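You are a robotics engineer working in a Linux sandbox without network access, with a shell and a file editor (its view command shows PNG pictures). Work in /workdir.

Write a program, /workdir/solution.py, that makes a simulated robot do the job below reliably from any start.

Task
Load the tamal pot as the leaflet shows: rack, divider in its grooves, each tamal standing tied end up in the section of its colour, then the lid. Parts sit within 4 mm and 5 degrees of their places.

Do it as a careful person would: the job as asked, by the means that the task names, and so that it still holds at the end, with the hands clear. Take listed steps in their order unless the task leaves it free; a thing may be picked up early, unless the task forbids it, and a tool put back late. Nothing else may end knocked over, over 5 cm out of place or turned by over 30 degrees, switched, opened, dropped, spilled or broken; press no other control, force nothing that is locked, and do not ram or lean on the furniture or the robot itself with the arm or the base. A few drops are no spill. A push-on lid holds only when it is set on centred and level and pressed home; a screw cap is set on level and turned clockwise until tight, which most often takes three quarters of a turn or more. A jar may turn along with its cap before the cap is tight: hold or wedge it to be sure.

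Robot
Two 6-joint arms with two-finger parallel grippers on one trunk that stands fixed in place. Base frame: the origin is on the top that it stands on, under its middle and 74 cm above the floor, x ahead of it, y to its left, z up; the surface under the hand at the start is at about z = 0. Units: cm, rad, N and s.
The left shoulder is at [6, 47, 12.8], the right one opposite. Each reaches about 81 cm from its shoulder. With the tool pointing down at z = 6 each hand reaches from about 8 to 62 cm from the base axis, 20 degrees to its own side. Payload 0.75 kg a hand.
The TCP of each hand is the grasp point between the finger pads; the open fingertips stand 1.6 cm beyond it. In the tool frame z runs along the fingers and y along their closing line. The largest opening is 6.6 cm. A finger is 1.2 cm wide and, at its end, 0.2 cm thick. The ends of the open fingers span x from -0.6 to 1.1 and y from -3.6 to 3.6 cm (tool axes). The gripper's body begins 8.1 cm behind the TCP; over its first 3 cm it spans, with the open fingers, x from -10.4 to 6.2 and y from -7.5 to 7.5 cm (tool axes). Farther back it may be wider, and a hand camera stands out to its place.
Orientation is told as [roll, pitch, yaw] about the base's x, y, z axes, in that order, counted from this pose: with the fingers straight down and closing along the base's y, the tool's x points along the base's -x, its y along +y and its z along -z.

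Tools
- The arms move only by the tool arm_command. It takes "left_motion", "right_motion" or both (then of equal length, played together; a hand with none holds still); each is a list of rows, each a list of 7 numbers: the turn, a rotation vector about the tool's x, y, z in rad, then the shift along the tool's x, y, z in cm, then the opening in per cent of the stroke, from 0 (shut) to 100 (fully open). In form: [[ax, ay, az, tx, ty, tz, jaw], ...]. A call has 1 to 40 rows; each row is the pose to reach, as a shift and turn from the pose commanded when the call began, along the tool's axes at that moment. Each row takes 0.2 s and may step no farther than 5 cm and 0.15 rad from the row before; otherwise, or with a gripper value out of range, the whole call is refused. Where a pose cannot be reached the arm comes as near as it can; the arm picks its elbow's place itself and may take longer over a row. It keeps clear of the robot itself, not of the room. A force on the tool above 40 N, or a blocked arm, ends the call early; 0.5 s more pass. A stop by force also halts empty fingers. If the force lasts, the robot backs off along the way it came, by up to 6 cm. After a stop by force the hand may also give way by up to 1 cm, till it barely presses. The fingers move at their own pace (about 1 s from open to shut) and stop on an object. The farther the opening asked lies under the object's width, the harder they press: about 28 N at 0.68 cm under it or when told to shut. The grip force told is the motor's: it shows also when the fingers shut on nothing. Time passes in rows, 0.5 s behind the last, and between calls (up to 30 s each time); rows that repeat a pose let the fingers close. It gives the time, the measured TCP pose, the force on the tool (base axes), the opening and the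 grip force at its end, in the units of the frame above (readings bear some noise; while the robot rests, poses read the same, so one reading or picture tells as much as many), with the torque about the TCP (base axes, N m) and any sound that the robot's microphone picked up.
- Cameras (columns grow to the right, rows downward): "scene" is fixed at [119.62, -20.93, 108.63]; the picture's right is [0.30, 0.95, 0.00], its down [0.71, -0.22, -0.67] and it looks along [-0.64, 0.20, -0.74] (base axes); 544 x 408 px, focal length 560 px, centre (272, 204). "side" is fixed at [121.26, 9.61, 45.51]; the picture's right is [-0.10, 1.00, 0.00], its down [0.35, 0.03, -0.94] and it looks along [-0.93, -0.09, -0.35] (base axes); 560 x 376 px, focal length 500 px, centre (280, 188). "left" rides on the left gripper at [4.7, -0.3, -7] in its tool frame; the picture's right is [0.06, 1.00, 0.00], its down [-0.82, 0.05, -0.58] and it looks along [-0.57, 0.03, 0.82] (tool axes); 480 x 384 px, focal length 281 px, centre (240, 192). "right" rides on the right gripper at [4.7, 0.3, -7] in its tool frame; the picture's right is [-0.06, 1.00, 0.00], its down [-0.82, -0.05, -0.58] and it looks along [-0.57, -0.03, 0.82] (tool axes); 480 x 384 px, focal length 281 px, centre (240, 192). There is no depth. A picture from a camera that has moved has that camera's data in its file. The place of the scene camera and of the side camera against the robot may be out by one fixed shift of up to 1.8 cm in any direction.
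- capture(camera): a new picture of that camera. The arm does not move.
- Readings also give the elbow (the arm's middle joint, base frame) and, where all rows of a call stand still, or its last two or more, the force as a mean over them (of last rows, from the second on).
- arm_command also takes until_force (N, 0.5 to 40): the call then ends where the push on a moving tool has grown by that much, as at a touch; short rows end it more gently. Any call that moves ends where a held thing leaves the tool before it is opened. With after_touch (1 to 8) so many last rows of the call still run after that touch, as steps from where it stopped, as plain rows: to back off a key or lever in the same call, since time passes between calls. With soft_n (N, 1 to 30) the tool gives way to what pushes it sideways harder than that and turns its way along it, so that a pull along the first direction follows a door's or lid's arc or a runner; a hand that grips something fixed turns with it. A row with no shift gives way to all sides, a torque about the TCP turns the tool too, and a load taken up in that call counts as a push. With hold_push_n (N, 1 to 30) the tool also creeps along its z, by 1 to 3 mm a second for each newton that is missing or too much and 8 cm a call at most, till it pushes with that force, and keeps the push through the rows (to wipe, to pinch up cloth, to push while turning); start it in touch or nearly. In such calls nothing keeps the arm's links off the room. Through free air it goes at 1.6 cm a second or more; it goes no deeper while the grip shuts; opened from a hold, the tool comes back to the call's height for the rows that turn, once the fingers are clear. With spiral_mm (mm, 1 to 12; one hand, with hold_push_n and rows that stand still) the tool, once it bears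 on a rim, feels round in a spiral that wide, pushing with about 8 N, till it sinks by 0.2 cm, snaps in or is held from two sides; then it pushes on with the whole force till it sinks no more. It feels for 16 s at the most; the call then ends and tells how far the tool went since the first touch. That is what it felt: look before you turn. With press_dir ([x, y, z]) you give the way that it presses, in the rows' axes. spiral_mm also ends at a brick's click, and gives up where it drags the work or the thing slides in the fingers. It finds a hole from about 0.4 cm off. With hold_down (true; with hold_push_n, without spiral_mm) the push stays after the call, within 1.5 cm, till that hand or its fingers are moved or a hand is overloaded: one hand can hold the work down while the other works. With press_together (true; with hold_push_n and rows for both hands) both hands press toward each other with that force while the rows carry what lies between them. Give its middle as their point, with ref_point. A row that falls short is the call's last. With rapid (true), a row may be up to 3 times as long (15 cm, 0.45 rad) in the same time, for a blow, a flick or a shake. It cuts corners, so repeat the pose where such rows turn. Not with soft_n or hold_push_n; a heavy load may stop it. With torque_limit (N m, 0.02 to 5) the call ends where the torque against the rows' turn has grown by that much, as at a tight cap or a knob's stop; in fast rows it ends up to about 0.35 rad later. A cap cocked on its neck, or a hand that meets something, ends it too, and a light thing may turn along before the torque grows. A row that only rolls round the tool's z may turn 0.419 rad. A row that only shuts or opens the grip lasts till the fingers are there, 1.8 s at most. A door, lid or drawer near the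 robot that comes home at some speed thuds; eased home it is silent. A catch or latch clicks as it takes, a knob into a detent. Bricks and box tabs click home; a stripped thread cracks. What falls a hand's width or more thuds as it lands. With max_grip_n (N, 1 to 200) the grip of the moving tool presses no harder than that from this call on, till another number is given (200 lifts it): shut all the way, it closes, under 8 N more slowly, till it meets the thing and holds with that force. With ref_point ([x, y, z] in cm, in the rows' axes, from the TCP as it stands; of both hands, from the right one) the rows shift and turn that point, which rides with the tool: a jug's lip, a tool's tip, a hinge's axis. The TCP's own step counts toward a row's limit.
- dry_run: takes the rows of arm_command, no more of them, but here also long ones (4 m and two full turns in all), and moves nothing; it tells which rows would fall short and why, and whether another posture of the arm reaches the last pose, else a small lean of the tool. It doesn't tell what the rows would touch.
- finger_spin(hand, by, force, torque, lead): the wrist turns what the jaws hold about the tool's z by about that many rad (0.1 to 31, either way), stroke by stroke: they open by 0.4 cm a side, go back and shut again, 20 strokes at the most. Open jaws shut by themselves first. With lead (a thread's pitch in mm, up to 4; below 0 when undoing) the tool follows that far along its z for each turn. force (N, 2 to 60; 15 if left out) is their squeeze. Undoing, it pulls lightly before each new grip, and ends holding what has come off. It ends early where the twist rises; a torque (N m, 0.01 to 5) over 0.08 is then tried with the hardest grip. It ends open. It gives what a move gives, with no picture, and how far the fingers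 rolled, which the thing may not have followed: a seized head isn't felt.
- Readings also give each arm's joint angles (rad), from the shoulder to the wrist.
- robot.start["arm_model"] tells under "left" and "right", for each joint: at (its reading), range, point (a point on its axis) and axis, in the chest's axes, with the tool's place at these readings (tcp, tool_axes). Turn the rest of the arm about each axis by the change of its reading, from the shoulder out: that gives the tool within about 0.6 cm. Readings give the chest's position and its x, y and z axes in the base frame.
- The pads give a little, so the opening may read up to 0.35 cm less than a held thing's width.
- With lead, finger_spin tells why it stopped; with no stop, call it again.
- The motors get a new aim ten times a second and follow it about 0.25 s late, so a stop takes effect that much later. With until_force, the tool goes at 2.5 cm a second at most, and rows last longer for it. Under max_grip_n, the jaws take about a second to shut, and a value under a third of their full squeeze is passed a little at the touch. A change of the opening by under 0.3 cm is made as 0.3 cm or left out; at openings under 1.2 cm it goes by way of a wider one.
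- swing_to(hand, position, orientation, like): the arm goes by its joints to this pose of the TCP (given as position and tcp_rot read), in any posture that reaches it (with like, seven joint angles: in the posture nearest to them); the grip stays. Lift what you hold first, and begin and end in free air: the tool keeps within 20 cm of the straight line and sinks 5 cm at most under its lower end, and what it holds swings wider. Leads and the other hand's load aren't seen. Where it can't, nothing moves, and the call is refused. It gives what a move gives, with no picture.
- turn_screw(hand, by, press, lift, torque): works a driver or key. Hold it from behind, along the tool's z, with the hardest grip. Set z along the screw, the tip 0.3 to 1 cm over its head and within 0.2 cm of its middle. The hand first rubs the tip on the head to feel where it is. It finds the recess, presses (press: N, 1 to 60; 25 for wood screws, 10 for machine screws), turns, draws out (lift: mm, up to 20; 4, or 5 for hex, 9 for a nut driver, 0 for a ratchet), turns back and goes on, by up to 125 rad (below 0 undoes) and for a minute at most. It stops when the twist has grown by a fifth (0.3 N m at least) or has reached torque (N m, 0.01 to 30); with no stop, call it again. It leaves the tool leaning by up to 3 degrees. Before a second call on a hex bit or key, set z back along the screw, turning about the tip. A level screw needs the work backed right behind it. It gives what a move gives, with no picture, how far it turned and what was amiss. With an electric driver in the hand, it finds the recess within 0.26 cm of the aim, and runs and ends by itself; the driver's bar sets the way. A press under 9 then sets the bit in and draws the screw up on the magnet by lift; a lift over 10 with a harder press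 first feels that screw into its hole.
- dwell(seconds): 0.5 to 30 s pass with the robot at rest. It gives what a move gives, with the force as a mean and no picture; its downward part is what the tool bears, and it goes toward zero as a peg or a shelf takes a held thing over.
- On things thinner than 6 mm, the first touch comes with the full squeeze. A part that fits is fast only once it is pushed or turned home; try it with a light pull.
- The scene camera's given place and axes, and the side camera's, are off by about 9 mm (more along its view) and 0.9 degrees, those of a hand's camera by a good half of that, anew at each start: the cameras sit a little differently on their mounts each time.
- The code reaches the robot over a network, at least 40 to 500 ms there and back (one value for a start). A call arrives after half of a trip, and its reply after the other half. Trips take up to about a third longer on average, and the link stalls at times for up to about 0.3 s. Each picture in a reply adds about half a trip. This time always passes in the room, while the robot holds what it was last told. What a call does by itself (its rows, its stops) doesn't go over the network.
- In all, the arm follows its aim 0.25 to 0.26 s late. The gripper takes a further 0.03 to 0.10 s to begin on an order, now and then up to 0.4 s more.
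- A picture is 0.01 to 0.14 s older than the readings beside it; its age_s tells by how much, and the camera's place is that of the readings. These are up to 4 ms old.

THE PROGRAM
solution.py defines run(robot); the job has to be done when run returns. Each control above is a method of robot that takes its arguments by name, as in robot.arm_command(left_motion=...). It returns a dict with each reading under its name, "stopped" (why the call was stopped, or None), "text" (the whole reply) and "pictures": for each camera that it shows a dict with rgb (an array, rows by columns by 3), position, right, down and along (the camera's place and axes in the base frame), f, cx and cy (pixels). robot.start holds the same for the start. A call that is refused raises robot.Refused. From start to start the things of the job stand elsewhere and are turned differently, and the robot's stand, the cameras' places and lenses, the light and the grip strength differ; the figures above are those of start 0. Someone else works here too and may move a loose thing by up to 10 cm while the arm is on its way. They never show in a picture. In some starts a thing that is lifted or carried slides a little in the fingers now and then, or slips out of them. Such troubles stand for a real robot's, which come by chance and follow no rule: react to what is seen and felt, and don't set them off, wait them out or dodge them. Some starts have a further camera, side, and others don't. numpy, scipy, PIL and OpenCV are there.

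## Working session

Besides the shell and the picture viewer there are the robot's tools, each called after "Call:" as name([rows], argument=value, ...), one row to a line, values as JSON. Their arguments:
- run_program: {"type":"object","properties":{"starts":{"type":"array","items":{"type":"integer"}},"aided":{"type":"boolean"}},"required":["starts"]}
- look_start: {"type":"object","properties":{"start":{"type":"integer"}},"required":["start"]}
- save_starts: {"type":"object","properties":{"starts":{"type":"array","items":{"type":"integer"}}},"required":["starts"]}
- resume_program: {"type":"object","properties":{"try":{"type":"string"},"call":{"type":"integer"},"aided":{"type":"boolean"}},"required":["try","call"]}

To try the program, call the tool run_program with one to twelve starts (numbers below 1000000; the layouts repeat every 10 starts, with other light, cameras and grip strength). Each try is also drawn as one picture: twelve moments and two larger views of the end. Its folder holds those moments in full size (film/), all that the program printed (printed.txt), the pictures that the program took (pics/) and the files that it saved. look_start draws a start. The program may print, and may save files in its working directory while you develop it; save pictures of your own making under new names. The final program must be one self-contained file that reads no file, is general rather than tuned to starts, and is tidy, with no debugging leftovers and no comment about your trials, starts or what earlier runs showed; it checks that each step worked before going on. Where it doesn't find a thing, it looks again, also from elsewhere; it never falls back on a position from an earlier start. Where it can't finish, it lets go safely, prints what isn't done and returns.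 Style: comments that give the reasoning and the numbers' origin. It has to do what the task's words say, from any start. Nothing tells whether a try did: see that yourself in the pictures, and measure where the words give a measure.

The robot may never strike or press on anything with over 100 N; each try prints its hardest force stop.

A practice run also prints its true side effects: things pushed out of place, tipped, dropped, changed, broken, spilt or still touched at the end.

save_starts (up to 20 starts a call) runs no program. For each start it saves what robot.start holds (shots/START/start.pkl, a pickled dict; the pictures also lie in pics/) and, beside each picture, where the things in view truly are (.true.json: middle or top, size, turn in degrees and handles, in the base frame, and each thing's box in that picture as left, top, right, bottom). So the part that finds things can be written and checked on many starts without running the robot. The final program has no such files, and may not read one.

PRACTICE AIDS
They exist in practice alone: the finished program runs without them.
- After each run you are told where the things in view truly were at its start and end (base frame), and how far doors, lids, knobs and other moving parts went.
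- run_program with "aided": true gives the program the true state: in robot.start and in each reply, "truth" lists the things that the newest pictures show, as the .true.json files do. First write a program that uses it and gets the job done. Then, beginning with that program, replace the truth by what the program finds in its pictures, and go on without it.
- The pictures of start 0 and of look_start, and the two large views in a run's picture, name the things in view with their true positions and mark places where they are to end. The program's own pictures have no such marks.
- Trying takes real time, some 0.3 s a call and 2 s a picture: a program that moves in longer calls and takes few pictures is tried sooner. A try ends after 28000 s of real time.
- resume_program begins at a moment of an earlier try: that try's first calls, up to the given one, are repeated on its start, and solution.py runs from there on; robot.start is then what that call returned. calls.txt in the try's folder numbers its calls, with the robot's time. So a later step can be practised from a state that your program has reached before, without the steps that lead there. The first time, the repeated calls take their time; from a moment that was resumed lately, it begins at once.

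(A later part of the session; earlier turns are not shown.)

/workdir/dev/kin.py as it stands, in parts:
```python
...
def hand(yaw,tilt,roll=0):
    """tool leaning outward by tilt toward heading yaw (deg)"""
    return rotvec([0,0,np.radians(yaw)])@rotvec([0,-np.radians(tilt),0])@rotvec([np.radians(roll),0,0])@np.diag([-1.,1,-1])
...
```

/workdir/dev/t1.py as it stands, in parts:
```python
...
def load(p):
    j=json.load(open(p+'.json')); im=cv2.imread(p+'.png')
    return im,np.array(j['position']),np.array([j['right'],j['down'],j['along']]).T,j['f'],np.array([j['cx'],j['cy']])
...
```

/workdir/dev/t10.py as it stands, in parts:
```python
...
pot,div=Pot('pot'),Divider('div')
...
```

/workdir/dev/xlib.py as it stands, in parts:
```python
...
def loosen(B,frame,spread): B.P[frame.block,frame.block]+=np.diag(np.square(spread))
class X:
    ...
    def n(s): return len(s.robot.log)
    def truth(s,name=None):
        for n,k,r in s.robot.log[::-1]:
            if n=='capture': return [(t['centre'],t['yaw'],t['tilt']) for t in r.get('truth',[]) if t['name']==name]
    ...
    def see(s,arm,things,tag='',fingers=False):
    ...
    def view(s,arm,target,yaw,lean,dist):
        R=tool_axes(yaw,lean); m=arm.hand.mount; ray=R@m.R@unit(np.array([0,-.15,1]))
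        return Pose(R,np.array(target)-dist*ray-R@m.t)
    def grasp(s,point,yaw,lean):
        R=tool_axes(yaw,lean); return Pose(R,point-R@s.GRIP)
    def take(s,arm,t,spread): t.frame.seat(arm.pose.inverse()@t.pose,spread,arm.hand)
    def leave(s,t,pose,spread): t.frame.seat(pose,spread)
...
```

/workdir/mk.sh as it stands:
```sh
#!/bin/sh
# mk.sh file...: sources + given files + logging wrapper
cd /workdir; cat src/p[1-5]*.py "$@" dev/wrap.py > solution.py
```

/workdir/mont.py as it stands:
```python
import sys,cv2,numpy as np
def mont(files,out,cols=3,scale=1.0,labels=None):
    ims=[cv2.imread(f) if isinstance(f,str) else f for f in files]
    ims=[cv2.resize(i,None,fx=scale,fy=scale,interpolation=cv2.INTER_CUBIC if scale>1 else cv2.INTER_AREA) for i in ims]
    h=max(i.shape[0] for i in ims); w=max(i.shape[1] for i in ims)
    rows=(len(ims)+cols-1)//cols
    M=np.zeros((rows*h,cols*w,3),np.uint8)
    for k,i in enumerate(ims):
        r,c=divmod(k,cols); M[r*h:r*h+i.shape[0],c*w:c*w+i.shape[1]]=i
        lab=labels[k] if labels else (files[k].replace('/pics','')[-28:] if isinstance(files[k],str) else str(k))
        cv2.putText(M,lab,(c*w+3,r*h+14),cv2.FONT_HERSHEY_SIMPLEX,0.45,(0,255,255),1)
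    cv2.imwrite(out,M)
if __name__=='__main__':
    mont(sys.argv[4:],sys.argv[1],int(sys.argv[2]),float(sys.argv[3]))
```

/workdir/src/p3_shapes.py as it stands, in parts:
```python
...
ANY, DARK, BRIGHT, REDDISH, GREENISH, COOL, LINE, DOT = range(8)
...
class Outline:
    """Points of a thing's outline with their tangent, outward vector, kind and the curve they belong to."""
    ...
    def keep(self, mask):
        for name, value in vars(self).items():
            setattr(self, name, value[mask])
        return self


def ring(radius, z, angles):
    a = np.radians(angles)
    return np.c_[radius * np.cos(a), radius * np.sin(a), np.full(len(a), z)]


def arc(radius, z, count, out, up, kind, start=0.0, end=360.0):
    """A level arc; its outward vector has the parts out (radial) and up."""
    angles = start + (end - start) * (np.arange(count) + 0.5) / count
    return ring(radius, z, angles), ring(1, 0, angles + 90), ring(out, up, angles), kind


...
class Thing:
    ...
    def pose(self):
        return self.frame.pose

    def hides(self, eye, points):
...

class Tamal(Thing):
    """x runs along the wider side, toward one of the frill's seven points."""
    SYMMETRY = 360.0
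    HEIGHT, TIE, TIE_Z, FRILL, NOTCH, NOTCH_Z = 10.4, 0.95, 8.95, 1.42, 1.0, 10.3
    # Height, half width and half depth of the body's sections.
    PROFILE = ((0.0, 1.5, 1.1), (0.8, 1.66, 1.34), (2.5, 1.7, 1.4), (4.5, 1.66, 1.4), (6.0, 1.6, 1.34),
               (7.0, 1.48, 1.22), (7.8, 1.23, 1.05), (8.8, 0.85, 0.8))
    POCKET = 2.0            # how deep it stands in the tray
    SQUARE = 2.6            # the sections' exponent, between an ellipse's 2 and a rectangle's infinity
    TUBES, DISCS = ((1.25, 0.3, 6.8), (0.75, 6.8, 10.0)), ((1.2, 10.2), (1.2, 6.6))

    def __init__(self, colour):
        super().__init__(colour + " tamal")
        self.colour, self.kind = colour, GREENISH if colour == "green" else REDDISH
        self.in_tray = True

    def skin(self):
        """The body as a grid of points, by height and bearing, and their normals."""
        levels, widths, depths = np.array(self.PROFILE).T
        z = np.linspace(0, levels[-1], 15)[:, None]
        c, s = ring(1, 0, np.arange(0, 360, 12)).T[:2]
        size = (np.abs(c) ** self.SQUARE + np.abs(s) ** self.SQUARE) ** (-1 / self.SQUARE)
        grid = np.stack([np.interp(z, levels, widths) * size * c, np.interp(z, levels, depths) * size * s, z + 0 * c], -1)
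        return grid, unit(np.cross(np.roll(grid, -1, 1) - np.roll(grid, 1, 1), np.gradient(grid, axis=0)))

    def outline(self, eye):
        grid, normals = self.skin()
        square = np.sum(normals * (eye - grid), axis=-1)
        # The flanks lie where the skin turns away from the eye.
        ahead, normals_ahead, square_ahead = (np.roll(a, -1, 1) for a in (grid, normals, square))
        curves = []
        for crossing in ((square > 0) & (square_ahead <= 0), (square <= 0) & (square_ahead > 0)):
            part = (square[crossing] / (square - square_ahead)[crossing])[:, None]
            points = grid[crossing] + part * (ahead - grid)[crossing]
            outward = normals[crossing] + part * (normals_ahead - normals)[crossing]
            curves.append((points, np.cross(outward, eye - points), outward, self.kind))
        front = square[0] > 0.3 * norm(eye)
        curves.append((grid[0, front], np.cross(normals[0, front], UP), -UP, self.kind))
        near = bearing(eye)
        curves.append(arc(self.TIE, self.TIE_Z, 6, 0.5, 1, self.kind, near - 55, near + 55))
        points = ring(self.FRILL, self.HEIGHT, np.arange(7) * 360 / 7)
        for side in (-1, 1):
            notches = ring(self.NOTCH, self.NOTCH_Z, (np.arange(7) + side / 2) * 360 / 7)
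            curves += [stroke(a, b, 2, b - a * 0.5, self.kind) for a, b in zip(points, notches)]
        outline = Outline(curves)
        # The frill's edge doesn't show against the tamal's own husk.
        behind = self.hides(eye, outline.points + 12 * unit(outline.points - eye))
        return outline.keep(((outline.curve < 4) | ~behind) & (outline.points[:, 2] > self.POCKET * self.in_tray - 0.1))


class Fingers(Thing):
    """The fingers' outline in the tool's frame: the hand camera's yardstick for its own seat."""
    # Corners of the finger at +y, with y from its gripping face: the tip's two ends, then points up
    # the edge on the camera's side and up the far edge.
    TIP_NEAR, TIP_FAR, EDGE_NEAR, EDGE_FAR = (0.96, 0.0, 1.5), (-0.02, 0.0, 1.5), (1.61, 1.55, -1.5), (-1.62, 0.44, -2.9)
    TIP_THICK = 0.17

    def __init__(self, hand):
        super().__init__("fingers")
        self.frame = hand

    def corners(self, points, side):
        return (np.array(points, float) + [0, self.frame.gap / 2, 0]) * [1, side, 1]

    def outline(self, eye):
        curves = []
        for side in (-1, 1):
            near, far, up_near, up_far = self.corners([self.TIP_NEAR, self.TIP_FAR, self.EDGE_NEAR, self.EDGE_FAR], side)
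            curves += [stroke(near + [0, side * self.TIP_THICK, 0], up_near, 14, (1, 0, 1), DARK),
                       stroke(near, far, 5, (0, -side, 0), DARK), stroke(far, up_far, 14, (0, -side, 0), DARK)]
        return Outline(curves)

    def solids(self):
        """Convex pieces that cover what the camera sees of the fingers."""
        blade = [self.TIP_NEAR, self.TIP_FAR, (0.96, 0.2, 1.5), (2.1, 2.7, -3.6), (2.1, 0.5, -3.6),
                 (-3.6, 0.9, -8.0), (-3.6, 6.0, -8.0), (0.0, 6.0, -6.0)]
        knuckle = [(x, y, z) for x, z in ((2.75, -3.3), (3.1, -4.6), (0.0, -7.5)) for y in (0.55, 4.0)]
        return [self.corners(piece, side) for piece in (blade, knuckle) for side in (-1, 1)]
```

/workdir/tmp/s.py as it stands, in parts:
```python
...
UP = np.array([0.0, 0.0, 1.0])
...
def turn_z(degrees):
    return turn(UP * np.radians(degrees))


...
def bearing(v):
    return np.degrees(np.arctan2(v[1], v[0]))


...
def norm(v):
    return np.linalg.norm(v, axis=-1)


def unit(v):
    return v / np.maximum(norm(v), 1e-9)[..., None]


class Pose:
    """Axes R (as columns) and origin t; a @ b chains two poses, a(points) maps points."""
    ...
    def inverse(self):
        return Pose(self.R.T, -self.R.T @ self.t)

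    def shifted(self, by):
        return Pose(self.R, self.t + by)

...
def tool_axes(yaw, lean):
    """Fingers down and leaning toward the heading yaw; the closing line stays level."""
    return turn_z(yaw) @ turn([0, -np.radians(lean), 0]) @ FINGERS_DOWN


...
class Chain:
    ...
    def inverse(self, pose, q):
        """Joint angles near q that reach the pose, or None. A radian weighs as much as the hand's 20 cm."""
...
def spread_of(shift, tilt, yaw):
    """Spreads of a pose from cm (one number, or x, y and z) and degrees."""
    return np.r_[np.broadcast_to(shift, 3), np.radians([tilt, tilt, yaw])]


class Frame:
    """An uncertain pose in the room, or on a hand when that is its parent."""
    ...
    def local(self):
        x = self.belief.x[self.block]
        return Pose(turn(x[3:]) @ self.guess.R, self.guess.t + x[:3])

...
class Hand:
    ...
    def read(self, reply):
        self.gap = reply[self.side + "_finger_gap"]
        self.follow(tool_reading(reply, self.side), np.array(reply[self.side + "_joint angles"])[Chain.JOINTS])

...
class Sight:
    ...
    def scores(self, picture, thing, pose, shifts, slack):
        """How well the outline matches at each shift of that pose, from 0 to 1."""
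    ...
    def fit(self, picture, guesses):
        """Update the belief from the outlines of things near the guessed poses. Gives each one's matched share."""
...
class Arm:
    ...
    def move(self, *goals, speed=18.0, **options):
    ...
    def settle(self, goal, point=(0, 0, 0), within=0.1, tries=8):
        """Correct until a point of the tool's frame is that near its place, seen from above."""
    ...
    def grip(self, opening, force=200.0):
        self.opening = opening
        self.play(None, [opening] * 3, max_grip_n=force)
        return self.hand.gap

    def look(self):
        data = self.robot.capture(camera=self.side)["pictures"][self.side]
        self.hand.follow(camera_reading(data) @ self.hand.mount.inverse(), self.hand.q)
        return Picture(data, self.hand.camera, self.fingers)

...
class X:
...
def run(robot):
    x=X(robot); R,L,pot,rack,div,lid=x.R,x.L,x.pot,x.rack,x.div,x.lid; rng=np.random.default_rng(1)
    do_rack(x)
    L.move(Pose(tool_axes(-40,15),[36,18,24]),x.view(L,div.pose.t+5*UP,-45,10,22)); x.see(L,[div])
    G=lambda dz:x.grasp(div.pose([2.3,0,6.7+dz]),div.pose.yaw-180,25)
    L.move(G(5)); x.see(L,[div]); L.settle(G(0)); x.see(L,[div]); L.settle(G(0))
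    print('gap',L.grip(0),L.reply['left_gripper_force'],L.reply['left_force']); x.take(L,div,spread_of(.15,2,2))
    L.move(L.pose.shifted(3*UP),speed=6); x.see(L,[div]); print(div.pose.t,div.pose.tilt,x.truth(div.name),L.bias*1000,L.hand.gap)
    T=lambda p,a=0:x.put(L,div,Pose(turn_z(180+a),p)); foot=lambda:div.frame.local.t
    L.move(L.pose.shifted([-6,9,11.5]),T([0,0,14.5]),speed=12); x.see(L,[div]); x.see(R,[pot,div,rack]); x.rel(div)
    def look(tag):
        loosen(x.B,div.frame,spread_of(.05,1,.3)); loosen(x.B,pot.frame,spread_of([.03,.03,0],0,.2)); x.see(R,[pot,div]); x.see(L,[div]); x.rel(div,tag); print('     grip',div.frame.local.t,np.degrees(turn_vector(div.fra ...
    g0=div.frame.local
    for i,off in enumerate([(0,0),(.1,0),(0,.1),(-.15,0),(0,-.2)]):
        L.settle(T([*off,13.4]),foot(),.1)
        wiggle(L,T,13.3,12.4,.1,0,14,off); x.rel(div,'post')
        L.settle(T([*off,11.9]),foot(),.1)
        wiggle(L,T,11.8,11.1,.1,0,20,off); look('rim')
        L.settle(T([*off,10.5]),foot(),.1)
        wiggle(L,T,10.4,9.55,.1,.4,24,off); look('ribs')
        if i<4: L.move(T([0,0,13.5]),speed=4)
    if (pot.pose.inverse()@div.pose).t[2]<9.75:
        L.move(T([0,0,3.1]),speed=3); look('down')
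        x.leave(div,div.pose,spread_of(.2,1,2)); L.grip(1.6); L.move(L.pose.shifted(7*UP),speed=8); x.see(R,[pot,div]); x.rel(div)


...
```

View /workdir/tmp/m.png

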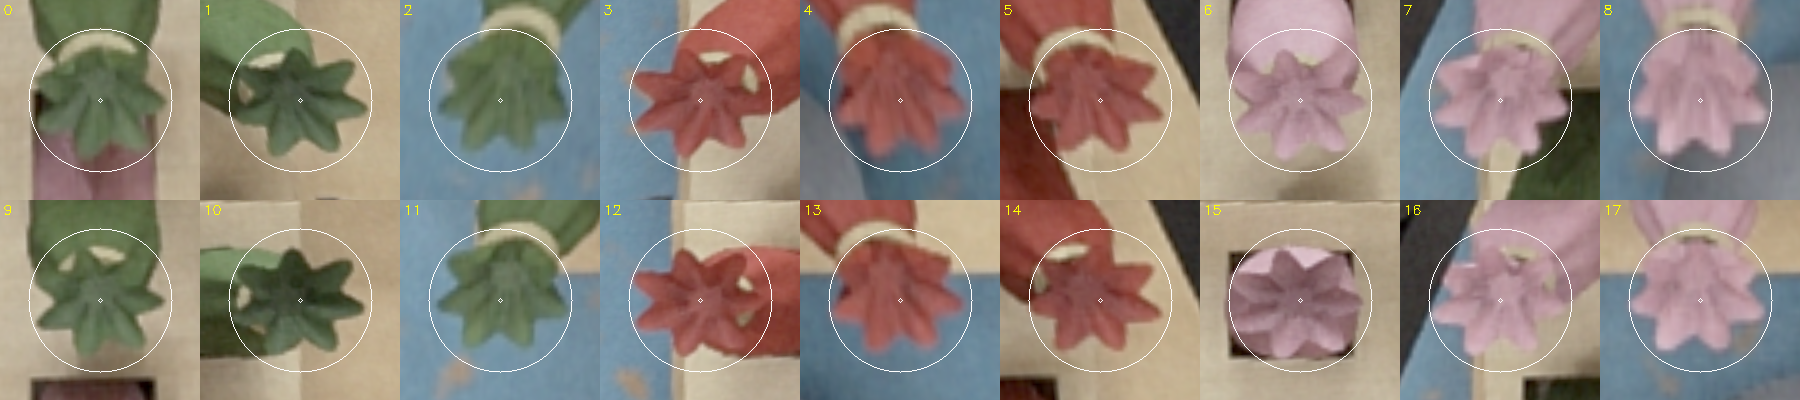

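```bash
cd /workdir && python - <<'E'
import re
s=open('src/p3_shapes.py').read()
a=s.index('class Tamal(Thing)'); b=s.index('class Fingers(Thing)')
new='''class Tamal(Thing):
    """x runs along the wider side. All sections are rounded boxes of the same proportions."""
    SYMMETRY = 180.0
    HEIGHT, FRILL, TIE, TIE_Z, SLIM = 10.2, 1.24, 0.93, 8.93, np.array([1.0, 0.85, 1.0])
    PROFILE = ((0.0, 1.5), (0.8, 1.66), (2.5, 1.7), (4.5, 1.65), (6.0, 1.6), (7.0, 1.48), (7.6, 1.34), (8.8, 0.87))
    POCKET = 2.0            # how deep it stands in the tray
    TUBES, DISCS = ((1.25, 0.3, 6.8), (0.7, 6.8, 10.0)), ((1.05, 10.1), (1.2, 6.6))

    def __init__(self, colour):
        super().__init__(colour + " tamal")
        self.colour, self.kind = colour, GREENISH if colour == "green" else REDDISH
        self.in_tray = True
        # The body's skin as a grid, by height and bearing, from PROFILE's heights and half widths.
        z = np.linspace(0, self.PROFILE[-1][0], 15)[:, None, None]
        section = ring(1, 0, np.arange(0, 360, 12))
        section *= self.SLIM * np.sum(np.abs(section) ** 2.6, axis=1, keepdims=True) ** (-1 / 2.6)
        self.skin = np.interp(z, *np.array(self.PROFILE).T) * section + z * UP
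        self.normals = unit(np.cross(np.roll(self.skin, -1, 1) - np.roll(self.skin, 1, 1), np.gradient(self.skin, axis=0)))

    def outline(self, eye):
        skin, normals = self.skin, self.normals
        square = np.sum(normals * (eye - skin), axis=-1)
        # The flanks lie where the skin turns away from the eye.
        next_skin, next_normals, next_square = (np.roll(a, -1, 1) for a in (skin, normals, square))
        curves = []
        for crossing in ((square > 0) & (next_square <= 0), (square <= 0) & (next_square > 0)):
            part = (square[crossing] / (square - next_square)[crossing])[:, None]
            points = skin[crossing] + part * (next_skin - skin)[crossing]
            outward = normals[crossing] + part * (next_normals - normals)[crossing]
            curves.append((points, np.cross(outward, eye - points), outward, self.kind))
        front, near = square[0] > 0.3 * norm(eye), bearing(eye)
        curves.append((skin[0, front], np.cross(normals[0, front], UP), -UP, self.kind))
        for points, *rest in (arc(self.TIE, self.TIE_Z, 6, 0, 1, self.kind, near - 55, near + 55),
                              arc(self.FRILL, self.HEIGHT, 16, 1, 0, self.kind)):
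            curves.append((points * self.SLIM, *rest))
        outline = Outline(curves)
        # The frill's edge doesn't show against the tamal's own husk.
        lost = (outline.curve == 4) & self.hides(eye, outline.points + 12 * unit(outline.points - eye))
        return outline.keep(~lost & (outline.points[:, 2] > self.POCKET * self.in_tray - 0.1))


'''
s=s[:a]+new+s[b:]
open('src/p3_shapes.py','w').write(s)
E
cd dev; python t10.py 2>/dev/null
cat > x5.py <<'E'
TAM={'green':[(22.6,19.8),(13.4,19.1),(4.2,18.4)],'red':[(17.7,14.8),(12.7,9.9),(14.1,28.3)],'pink':[(18.4,24.0),(9.2,23.3),(8.5,14.1)]}
def run(robot):
    x=X(robot); R,L,pot,rack,div,lid=x.R,x.L,x.pot,x.rack,x.div,x.lid
    T=[]
    for c in TAM:
        for xy in TAM[c]:
            t=Tamal(c); t.frame=Frame(x.B,Pose(turn_z(-45),(*xy,1.2)),spread_of([.1,.1,.02],.3,1)); T.append(t); x.S.things.append(t)
    P=pot.pose.t
    R.move(Pose(tool_axes(30,10),[36,-18,27]),x.view(R,rack.pose.t+3*UP,40,0,27)); x.see(R,[rack],fingers=True)
    R.move(x.view(R,P+9*UP,70,0,24)); x.see(R,[pot])
    R.move(x.view(R,P+12*UP,100,28,30)); x.see(R,[pot])
    L.move(x.view(L,P+9*UP,-65,0,24)); x.see(L,[pot],fingers=True)
    L.move(x.view(L,P+11*UP,-65,30,33)); x.see(L,[pot])
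    def seeT(arm,ts):
        pic=arm.look(); g=np.arange(-1.5,1.5,.1); sh=np.array([(a,b,0) for a in g for b in g])
        sc=sum(x.S.scores(pic,t,t.pose,sh,1) for t in ts); b=sh[sc.argmax()]
        r=x.S.fit(pic,{t:t.pose.shifted(b) for t in ts}); print(x.n(),b,np.array(list(r.values())),x.S.surprise)
    L.move(x.view(L,np.array([13.4,19.1,6]),-110,0,26)); seeT(L,T)
    for t,z,F in((T[0],9.2,5),(T[3],8.6,5),(T[6],9.6,3),(T[1],9.2,12)):
        G=lambda dz:x.grasp(t.pose([0,0,z+dz]),-135,15)
        L.move(G(8)); L.grip(4.0); seeT(L,T); L.settle(G(3.5)); x.see(L,[t]); L.settle(G(0),within=.12); x.see(L,[t])
        print('gap',L.grip(0,F),L.reply['left_gripper_force'],L.grip(0,F),L.reply['left_gripper_force']); p0=t.pose; x.take(L,t,spread_of(.15,2,2)); x.see(L,[t])
        L.move(L.pose.shifted(12*UP),speed=8); t.in_tray=False; x.see(L,[t]); print(t.pose.t,t.pose.tilt,t.pose.yaw,L.hand.gap,x.truth(t.name))
        L.move(Pose(turn_z(70)@L.pose.R,[32,12,24])); loosen(x.B,t.frame,spread_of(.1,2,2)); x.see(L,[t]); x.see(R,[pot,t]);print(t.pose.t,t.pose.tilt,t.pose.yaw,L.hand.gap,x.truth(t.name))
        spot=np.array([[33,18,1.2],[37,14,1.2],[41,10,1.2],[37,8,1.2]][[T[0],T[3],T[6],T[1]].index(t)])
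        H=lambda z:Pose(turn_z(25),spot+z*UP)@t.frame.local.inverse()
        L.move(H(11),H(1.5)); x.see(L,[t]); L.settle(H(0),t.frame.local.t,.15,3); x.see(L,[t])
        x.leave(t,t.pose,spread_of(.2,1,2)); L.grip(3.6,200); L.move(L.pose.shifted(8*UP),speed=8); x.see(L,[t]); print(t.pose.t,t.pose.tilt,t.pose.yaw,x.truth(t.name))
E
cd ..; ./mk.sh dev/xlib.py dev/x5.py
```

```text
tray0 [ 0.  -0.2  0. ] 0.490708173341843 [0.73 0.71 0.66 0.71 0.71 0.71 0.67 0.74 0.8 ] 3.657437700873126
tray1 [ 0.  -0.1  0. ] 0.4905443560182932 [0.74 0.63 0.63 0.62 0.8  0.56 0.26 0.68 0.64] 1.8441371904443968
tray2 [0.  0.2 0. ] 0.4655764111332752 [0.47 0.71 0.21 0.63 0.88 0.54 0.77 0.78 0.65] 1.6882243824063818
tray3 [0.1 0.3 0. ] 0.36059302558852147 [0.22 0.61 0.42 0.6  0.7  0.44 0.73 0.71 0.19] 1.3354926170084784
z 2.51  wide 0.005 (41) deep 0.019 (8)
z 3.14  wide -0.018 (39) deep 0.020 (8)
z 3.77  wide -0.022 (40) deep 0.003 (8)
z 4.40  wide -0.005 (40) deep -0.019 (9)
z 5.03  wide 0.006 (42) deep -0.011 (8)
z 5.66  wide 0.012 (42) deep -0.009 (10)
z 6.29  wide -0.009 (42) deep -0.060 (8)
z 6.91  wide -0.005 (42) deep -0.069 (5)
z 7.54  wide -0.030 (35) deep 0.025 (6)
z 8.17  wide -0.017 (36) deep -0.039 (4)
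z 8.80  wide -0.025 (23) deep 0.097 (1)
tie 0.023257182989601593
frill 0 35 0.043829036191077225 0.0382010026394608 156
frill 35 60 0.02874559454029161 0.006783660324075742 99
frill 60 90 0.008781275081819051 0.02492531645364359 59
```

Call:
run_program(starts=[5], aided=true)

```text
start 5: the program ran to its end; ended at 192 s after 114 calls; force stops 0; side effects: none; picture: runs/013_start5/film.png
truly, at the start (base frame, cm): steaming rack middle [42.8, -18.0, 7.5], turned 135.0 degrees; pot divider middle [50.2, 3.2, 5.8], turned -165.0 degrees; green tamal middle [13.4, 19.1, 6.4], turned 135.0 degrees; green tamal middle [22.6, 19.8, 6.4], turned 135.0 degrees; green tamal middle [4.2, 18.4, 6.4], turned 135.0 degrees; red tamal middle [14.1, 28.3, 6.4], turned 135.0 degrees; red tamal middle [12.7, 9.9, 6.4], turned 135.0 degrees; red tamal middle [17.7, 14.8, 6.4], turned 135.0 degrees; pink tamal middle [18.4, 24.0, 6.4], turned 135.0 degrees; pink tamal middle [9.2, 23.3, 6.4], turned 135.0 degrees; pink tamal middle [8.5, 14.1, 6.4], turned 135.0 degrees; domed lid middle [62.8, -16.8, 5.0], turned 135.0 degrees; tamal pot middle [27.9, -1.1, 7.0], turned 135.0 degrees; tamal work board middle [36.4, -0.4, 1.5], turned 135.0 degrees; leaflet middle [21.4, -27.7, 13.3], turned 140.0 degrees
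truly, at the end (base frame, cm): steaming rack middle [42.8, -18.0, 7.5], turned 135.0 degrees; pot divider middle [50.2, 3.2, 5.8], turned -165.0 degrees; green tamal middle [37.0, 8.1, 6.4], turned -157.0 degrees; green tamal middle [33.1, 17.8, 6.4], turned -156.0 degrees; green tamal middle [4.2, 18.4, 6.4], turned 135.0 degrees; red tamal middle [14.1, 28.3, 6.4], turned 135.0 degrees; red tamal middle [12.7, 9.9, 6.4], turned 135.0 degrees; red tamal middle [17.8, 14.9, 6.4], turned 135.0 degrees; pink tamal middle [41.0, 9.8, 6.4], turned -156.0 degrees; pink tamal middle [9.2, 23.3, 6.4], turned 135.0 degrees; pink tamal middle [8.5, 14.1, 6.4], turned 135.0 degrees; domed lid middle [62.8, -16.8, 5.0], turned 135.0 degrees; tamal work board middle [36.4, -0.4, 1.5], turned 135.0 degrees; tamal pot middle [27.9, -1.1, 7.0], turned 135.0 degrees; leaflet middle [21.4, -27.7, 13.3], turned 140.0 degrees
EJ
[31.94 12.13 15.79] 0.7735987749068871 25.22189638902791 0.0 [([14.1, 28.3, 6.4], 135.0, 0), ([12.7, 9.9, 6.4], 135.0, 0), ([17.8, 14.9, 6.4], 135.0, 0)]
59 see  l  | tamal d0.35 sc0.04 sh0.03 su3.6 REJ
63 see  l  | tamal d0.35 sc0.05 sh0.03 su3.0 REJ
66 see  l  | tamal d0.36 sc0.02 sh0.00 su0.0 REJ
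[37.19 13.83  1.29] 0.21078160192271914 24.911363830904612 [([14.1, 28.3, 6.4], 135.0, 0), ([12.7, 9.9, 6.4], 135.0, 0), ([17.8, 14.9, 6.4], 135.0, 0)]
69 [ 0.  -0.1  0. ] [0.   0.64 0.   0.   0.82 0.63 0.47 0.8  0.74] 1.4032399470625188
71 see  l  | tamal d0.11 sc0.51 sh0.50 su0.8
73 see  l  | tamal d0.09 sc0.50 sh0.55 su1.5
gap 2.63 4.7 2.63 4.1
76 see  l  | tamal d0.26 sc0.51 sh0.64 su0.7
78 see  l  | tamal d0.06 sc0.44 sh0.49 su0.6
[18.56 23.98 13.17] 0.5818810318367013 -44.0860580358884 2.63 [([18.5, 24.0, 18.4], 135.0, 0), ([9.2, 23.3, 6.4], 135.0, 0), ([8.5, 14.1, 6.4], 135.0, 0)]
80 see  l  | tamal d0.23 sc0.54 sh0.65 su0.5
81 see  r  | pot d0.04 sc0.77 sh0.91 su0.2 | tamal d0.23 sc0.65 sh0.83 su1.3
[31.9  12.61 14.1 ] 0.7456753626127595 25.823026467617694 2.63 [([31.8, 12.5, 19.2], -155.0, 0), ([9.2, 23.3, 6.4], 135.0, 0), ([8.5, 14.1, 6.4], 135.0, 0)]
83 see  l  | tamal d0.05 sc0.54 sh0.70 su0.2
87 see  l  | tamal d0.04 sc0.54 sh0.68 su0.6
90 see  l  | tamal d0.34 sc0.50 sh0.67 su0.6
[41.09  9.76  1.48] 0.2834575153902594 24.849629378321247 [([41.0, 9.8, 6.4], -156.0, 0), ([9.2, 23.3, 6.4], 135.0, 0), ([8.5, 14.1, 6.4], 135.0, 0)]
93 [0.2 0.1 0. ] [0.   0.62 0.52 0.   0.82 0.   0.   0.54 0.41] 1.5993798666127912
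96 see  l  | tamal d0.11 sc0.36 sh0.61 su0.4
98 see  l  | tamal d0.09 sc0.34 sh0.61 su0.7
gap 2.69 11.0 2.69 10.5
101 see  l  | tamal d0.26 sc0.37 sh0.49 su1.5
103 see  l  | tamal d0.07 sc0.39 sh0.55 su1.0
[13.52 18.92 13.23] 0.5274811086331513 -44.462276894135336 2.69 [([13.7, 19.1, 18.6], 135.0, 1), ([33.1, 17.8, 6.4], -156.0, 0), ([4.2, 18.4, 6.4], 135.0, 0)]
105 see  l  | tamal d0.23 sc0.43 sh0.61 su0.9
106 see  r  | pot d0.03 sc0.77 sh0.90 su0.2 | tamal d0.21 sc0.53 sh0.61 su1.6
[31.94 12.29 14.27] 0.5071712650592944 25.936442172156436 2.69 [([31.9, 12.5, 19.4], -155.0, 1), ([33.1, 17.8, 6.4], -156.0, 0), ([4.2, 18.4, 6.4], 135.0, 0)]
108 see  l  | tamal d0.06 sc0.40 sh0.61 su0.8
111 see  l  | tamal d0.05 sc0.37 sh0.59 su0.8
114 see  l  | tamal d0.33 sc0.42 sh0.62 su0.9
[36.99  7.93  1.51] 0.2429365941477269 25.85608955133215 [([37.0, 8.1, 6.4], -157.0, 0), ([33.1, 17.8, 6.4], -156.0, 0), ([4.2, 18.4, 6.4], 135.0, 0)]
calls 114 cpu 11
```

```bash
cd /workdir && cut -c1-170 runs/013_start5/printed.txt | sed -n 7,40p; SC=1.05 COLS=4 python dev/replay.py 013 73 76 78 81 87 90 49 52 >/dev/null; grep -n "capture\|4[4-9]\|5[0-3]" runs/013_start5/calls.txt | sed -n 15,34p | cut -c1-100
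```

```text
12 see  l  | pot d0.70 sc0.75 sh0.83 su1.0
14 [0.5 0.  0. ] [0.71 0.57 0.58 0.72 0.73 0.58 0.62 0.74 0.76] 4.501905856322965
17 [-0.1 -0.1  0. ] [0.62 0.48 0.   0.66 0.83 0.64 0.57 0.76 0.  ] 2.738421711292149
20 see  l  | tamal d0.11 sc0.35 sh0.52 su0.5
22 see  l  | tamal d0.09 sc0.32 sh0.59 su1.1
gap 2.71 5.2 2.71 5.3
25 see  l  | tamal d0.26 sc0.34 sh0.54 su1.7
27 see  l  | tamal d0.06 sc0.38 sh0.51 su1.1
[22.58 19.6  13.15] 1.3736438549150862 -44.303047585706686 2.71 [([13.4, 19.1, 6.4], 135.0, 0), ([22.6, 19.7, 18.4], 135.0, 2), ([4.2, 18.4, 6.4], 135.0, 0)]
29 see  l  | tamal d0.23 sc0.39 sh0.53 su0.9
30 see  r  | pot d0.06 sc0.77 sh0.93 su1.1 | tamal d0.24 sc0.57 sh0.74 su2.0
[31.97 12.52 14.36] 1.084184659131682 26.25176564746222 2.71 [([13.4, 19.1, 6.4], 135.0, 0), ([32.0, 12.4, 19.4], -155.0, 2), ([4.2, 18.4, 6.4], 135.0, 0)]
32 see  l  | tamal d0.06 sc0.32 sh0.51 su0.5
36 see  l  | tamal d0.04 sc0.32 sh0.49 su0.6
39 see  l  | tamal d0.35 sc0.41 sh0.59 su0.4
[33.13 18.    1.34] 0.034272003730219075 25.01106027303725 [([13.4, 19.1, 6.4], 135.0, 0), ([33.1, 17.8, 6.4], -156.0, 0), ([4.2, 18.4, 6.4], 135.0, 0)]
42 [0.1 0.3 0. ] [0.   0.7  0.31 0.51 0.64 0.   0.   0.64 0.69] 2.4099153779382
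46 see  l  | tamal d0.11 sc0.50 sh0.48 su2.3
49 see  l  | tamal d0.10 sc0.49 sh0.43 su1.8 REJ
gap 2.91 4.0 2.91 5.0
52 see  l  | tamal d0.26 sc0.45 sh0.44 su1.3 REJ
  STOP 53 stopped in row 6 (left hand): the held thing left the tool; the commanded pose is now the measured one
54 see  l  | tamal d0.26 sc0.18 sh0.11 su2.9 REJ
[17.98 14.64  6.96] 0.31618705139475456 -44.70683902470094 1.11 [([14.1, 28.3, 6.4], 135.0, 0), ([12.7, 9.9, 6.4], 135.0, 0), ([17.8, 14.9, 6.4], 135.0, 0)]
56 see  l  | tamal d0.35 sc0.05 sh0.03 su4.1 REJ
57 see  r  | pot d0.04 sc0.77 sh0.92 su0.3 | tamal d0.40 sc0.07 sh0.08 su3.0 REJ
[31.94 12.13 15.79] 0.7735987749068871 25.22189638902791 0.0 [([14.1, 28.3, 6.4], 135.0, 0), ([12.7, 9.9, 6.4], 135.0, 0), ([17.8, 14.9, 6.4], 135.0, 0)]
59 see  l  | tamal d0.35 sc0.04 sh0.03 su3.6 REJ
63 see  l  | tamal d0.35 sc0.05 sh0.03 su3.0 REJ
66 see  l  | tamal d0.36 sc0.02 sh0.00 su0.0 REJ
[37.19 13.83  1.29] 0.21078160192271914 24.911363830904612 [([14.1, 28.3, 6.4], 135.0, 0), ([12.7, 9.9, 6.4], 135.0, 0), ([17.8, 14.9, 6.4], 135.0, 0)]
69 [ 0.  -0.1  0. ] [0.   0.64 0.   0.   0.82 0.63 0.47 0.8  0.74] 1.4032399470625188
71 see  l  | tamal d0.11 sc0.51 sh0.50 su0.8
73 see  l  | tamal d0.09 sc0.50 sh0.55 su1.5
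30:30 53.8 s capture
32:32 57.3 s capture
36:36 62.6 s capture
39:39 67.6 s capture
42:42 74.0 s capture
44:44 78.7 s arm_command
45:45 80.1 s arm_command
46:46 80.3 s capture
47:47 83.0 s arm_command
48:48 84.5 s arm_command
49:49 84.8 s capture
50:50 87.0 s arm_command
51:51 88.3 s arm_command
52:52 88.5 s capture
53:53 91.1 s arm_command
54:54 91.3 s capture
56:56 96.4 s capture
57:57 96.9 s capture
59:59 100.4 s capture
63:63 105.9 s capture
```

View /workdir/tmp/m.png

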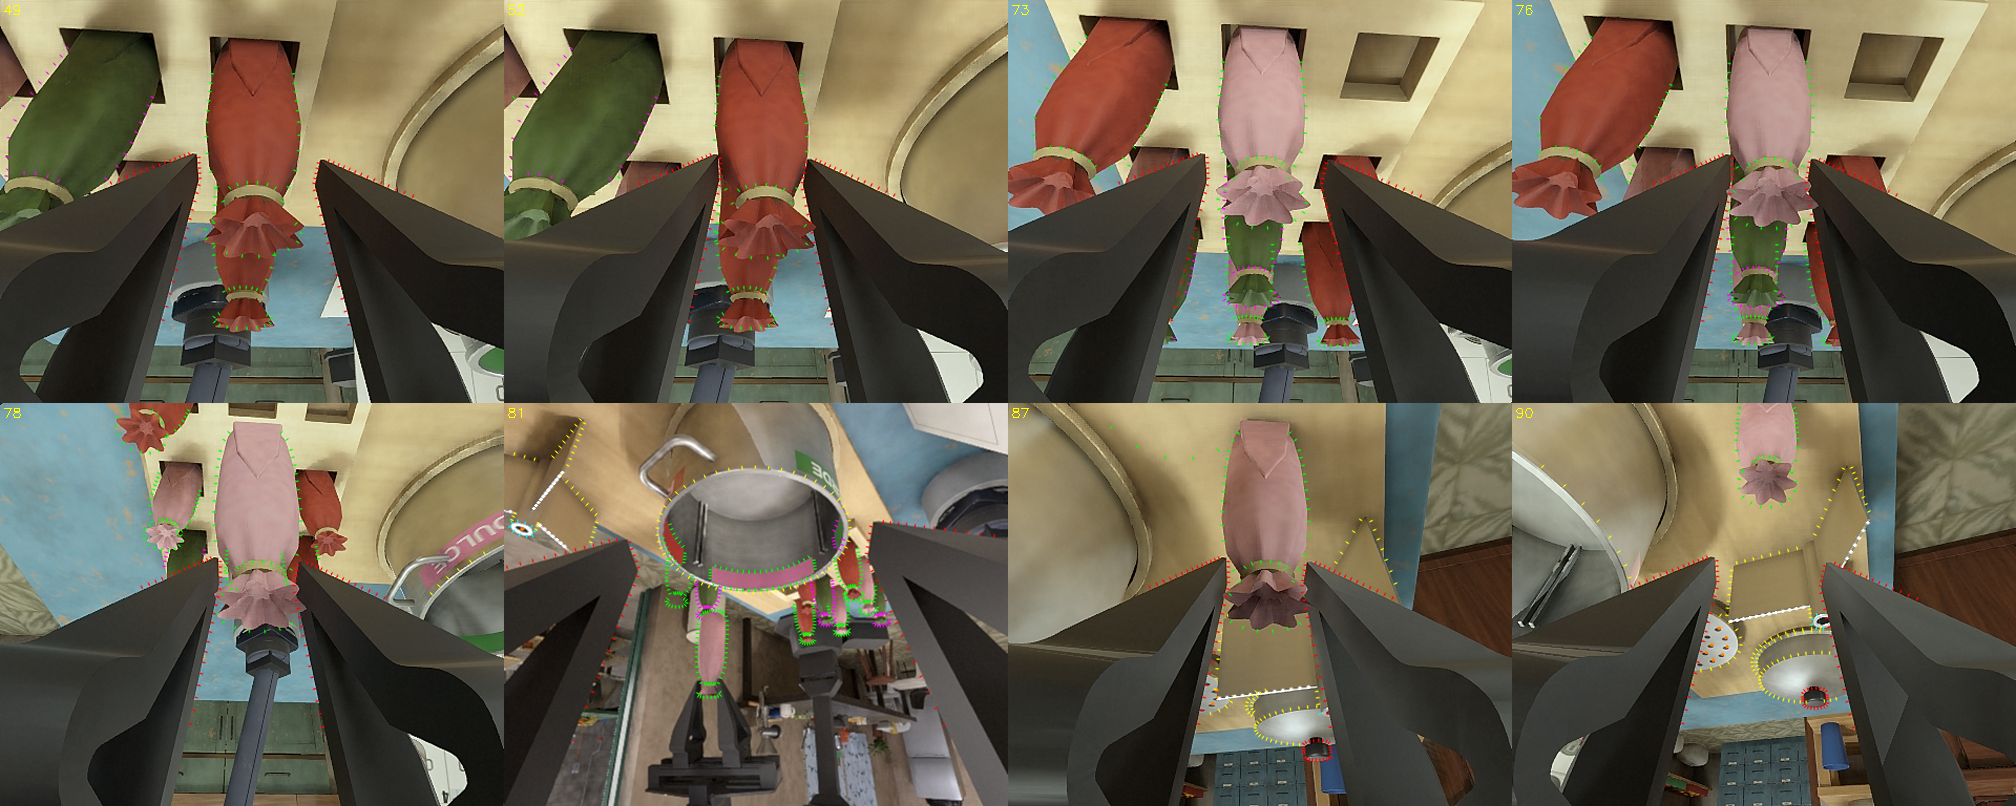

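```bash
cd /workdir && python mont.py tmp/m.png 4 0.92 start0/pics/000_scene.png $(for i in 2 3 4 5 6 7 8 9 10 11 12; do ls shots/$i/pics/*scene.png; done); ls shots/2 shots/2/pics; python -c "
import json;d=json.load(open('/workdir/shots/2/pics/000_scene.true.json'));print(json.dumps(d)[:100]);d=d if isinstance(d,list) else d['things'];print([t for t in d if t['name'] in('leaflet','domed lid')])"
```

```text
shots/2:
pics
start.pkl

shots/2/pics:
000_left.json
000_left.png
000_left.true.json
000_right.json
000_right.png
000_right.true.json
000_scene.json
000_scene.png
000_scene.true.json
000_side.json
000_side.png
000_side.true.json
{"time_s": 0.0, "things": [{"name": "steaming rack", "centre": [42.8, -18.0, 7.5], "size": [15.5, 15
[{'name': 'domed lid', 'centre': [62.8, -16.8, 5.0], 'size': [17.8, 17.8, 7.5], 'yaw': 135.0, 'tilt': 0, 'foot_top_z': [1.2, 8.7], 'box': [195, 295, 287, 386]}, {'name': 'leaflet', 'centre': [22.0, -28.2, 14.4], 'size': [42.0, 19.3, 26.5], 'yaw': 119.0, 'tilt': 3, 'foot_top_z': [0.0, 28.7], 'box': [15, 74, 231, 284]}]
```

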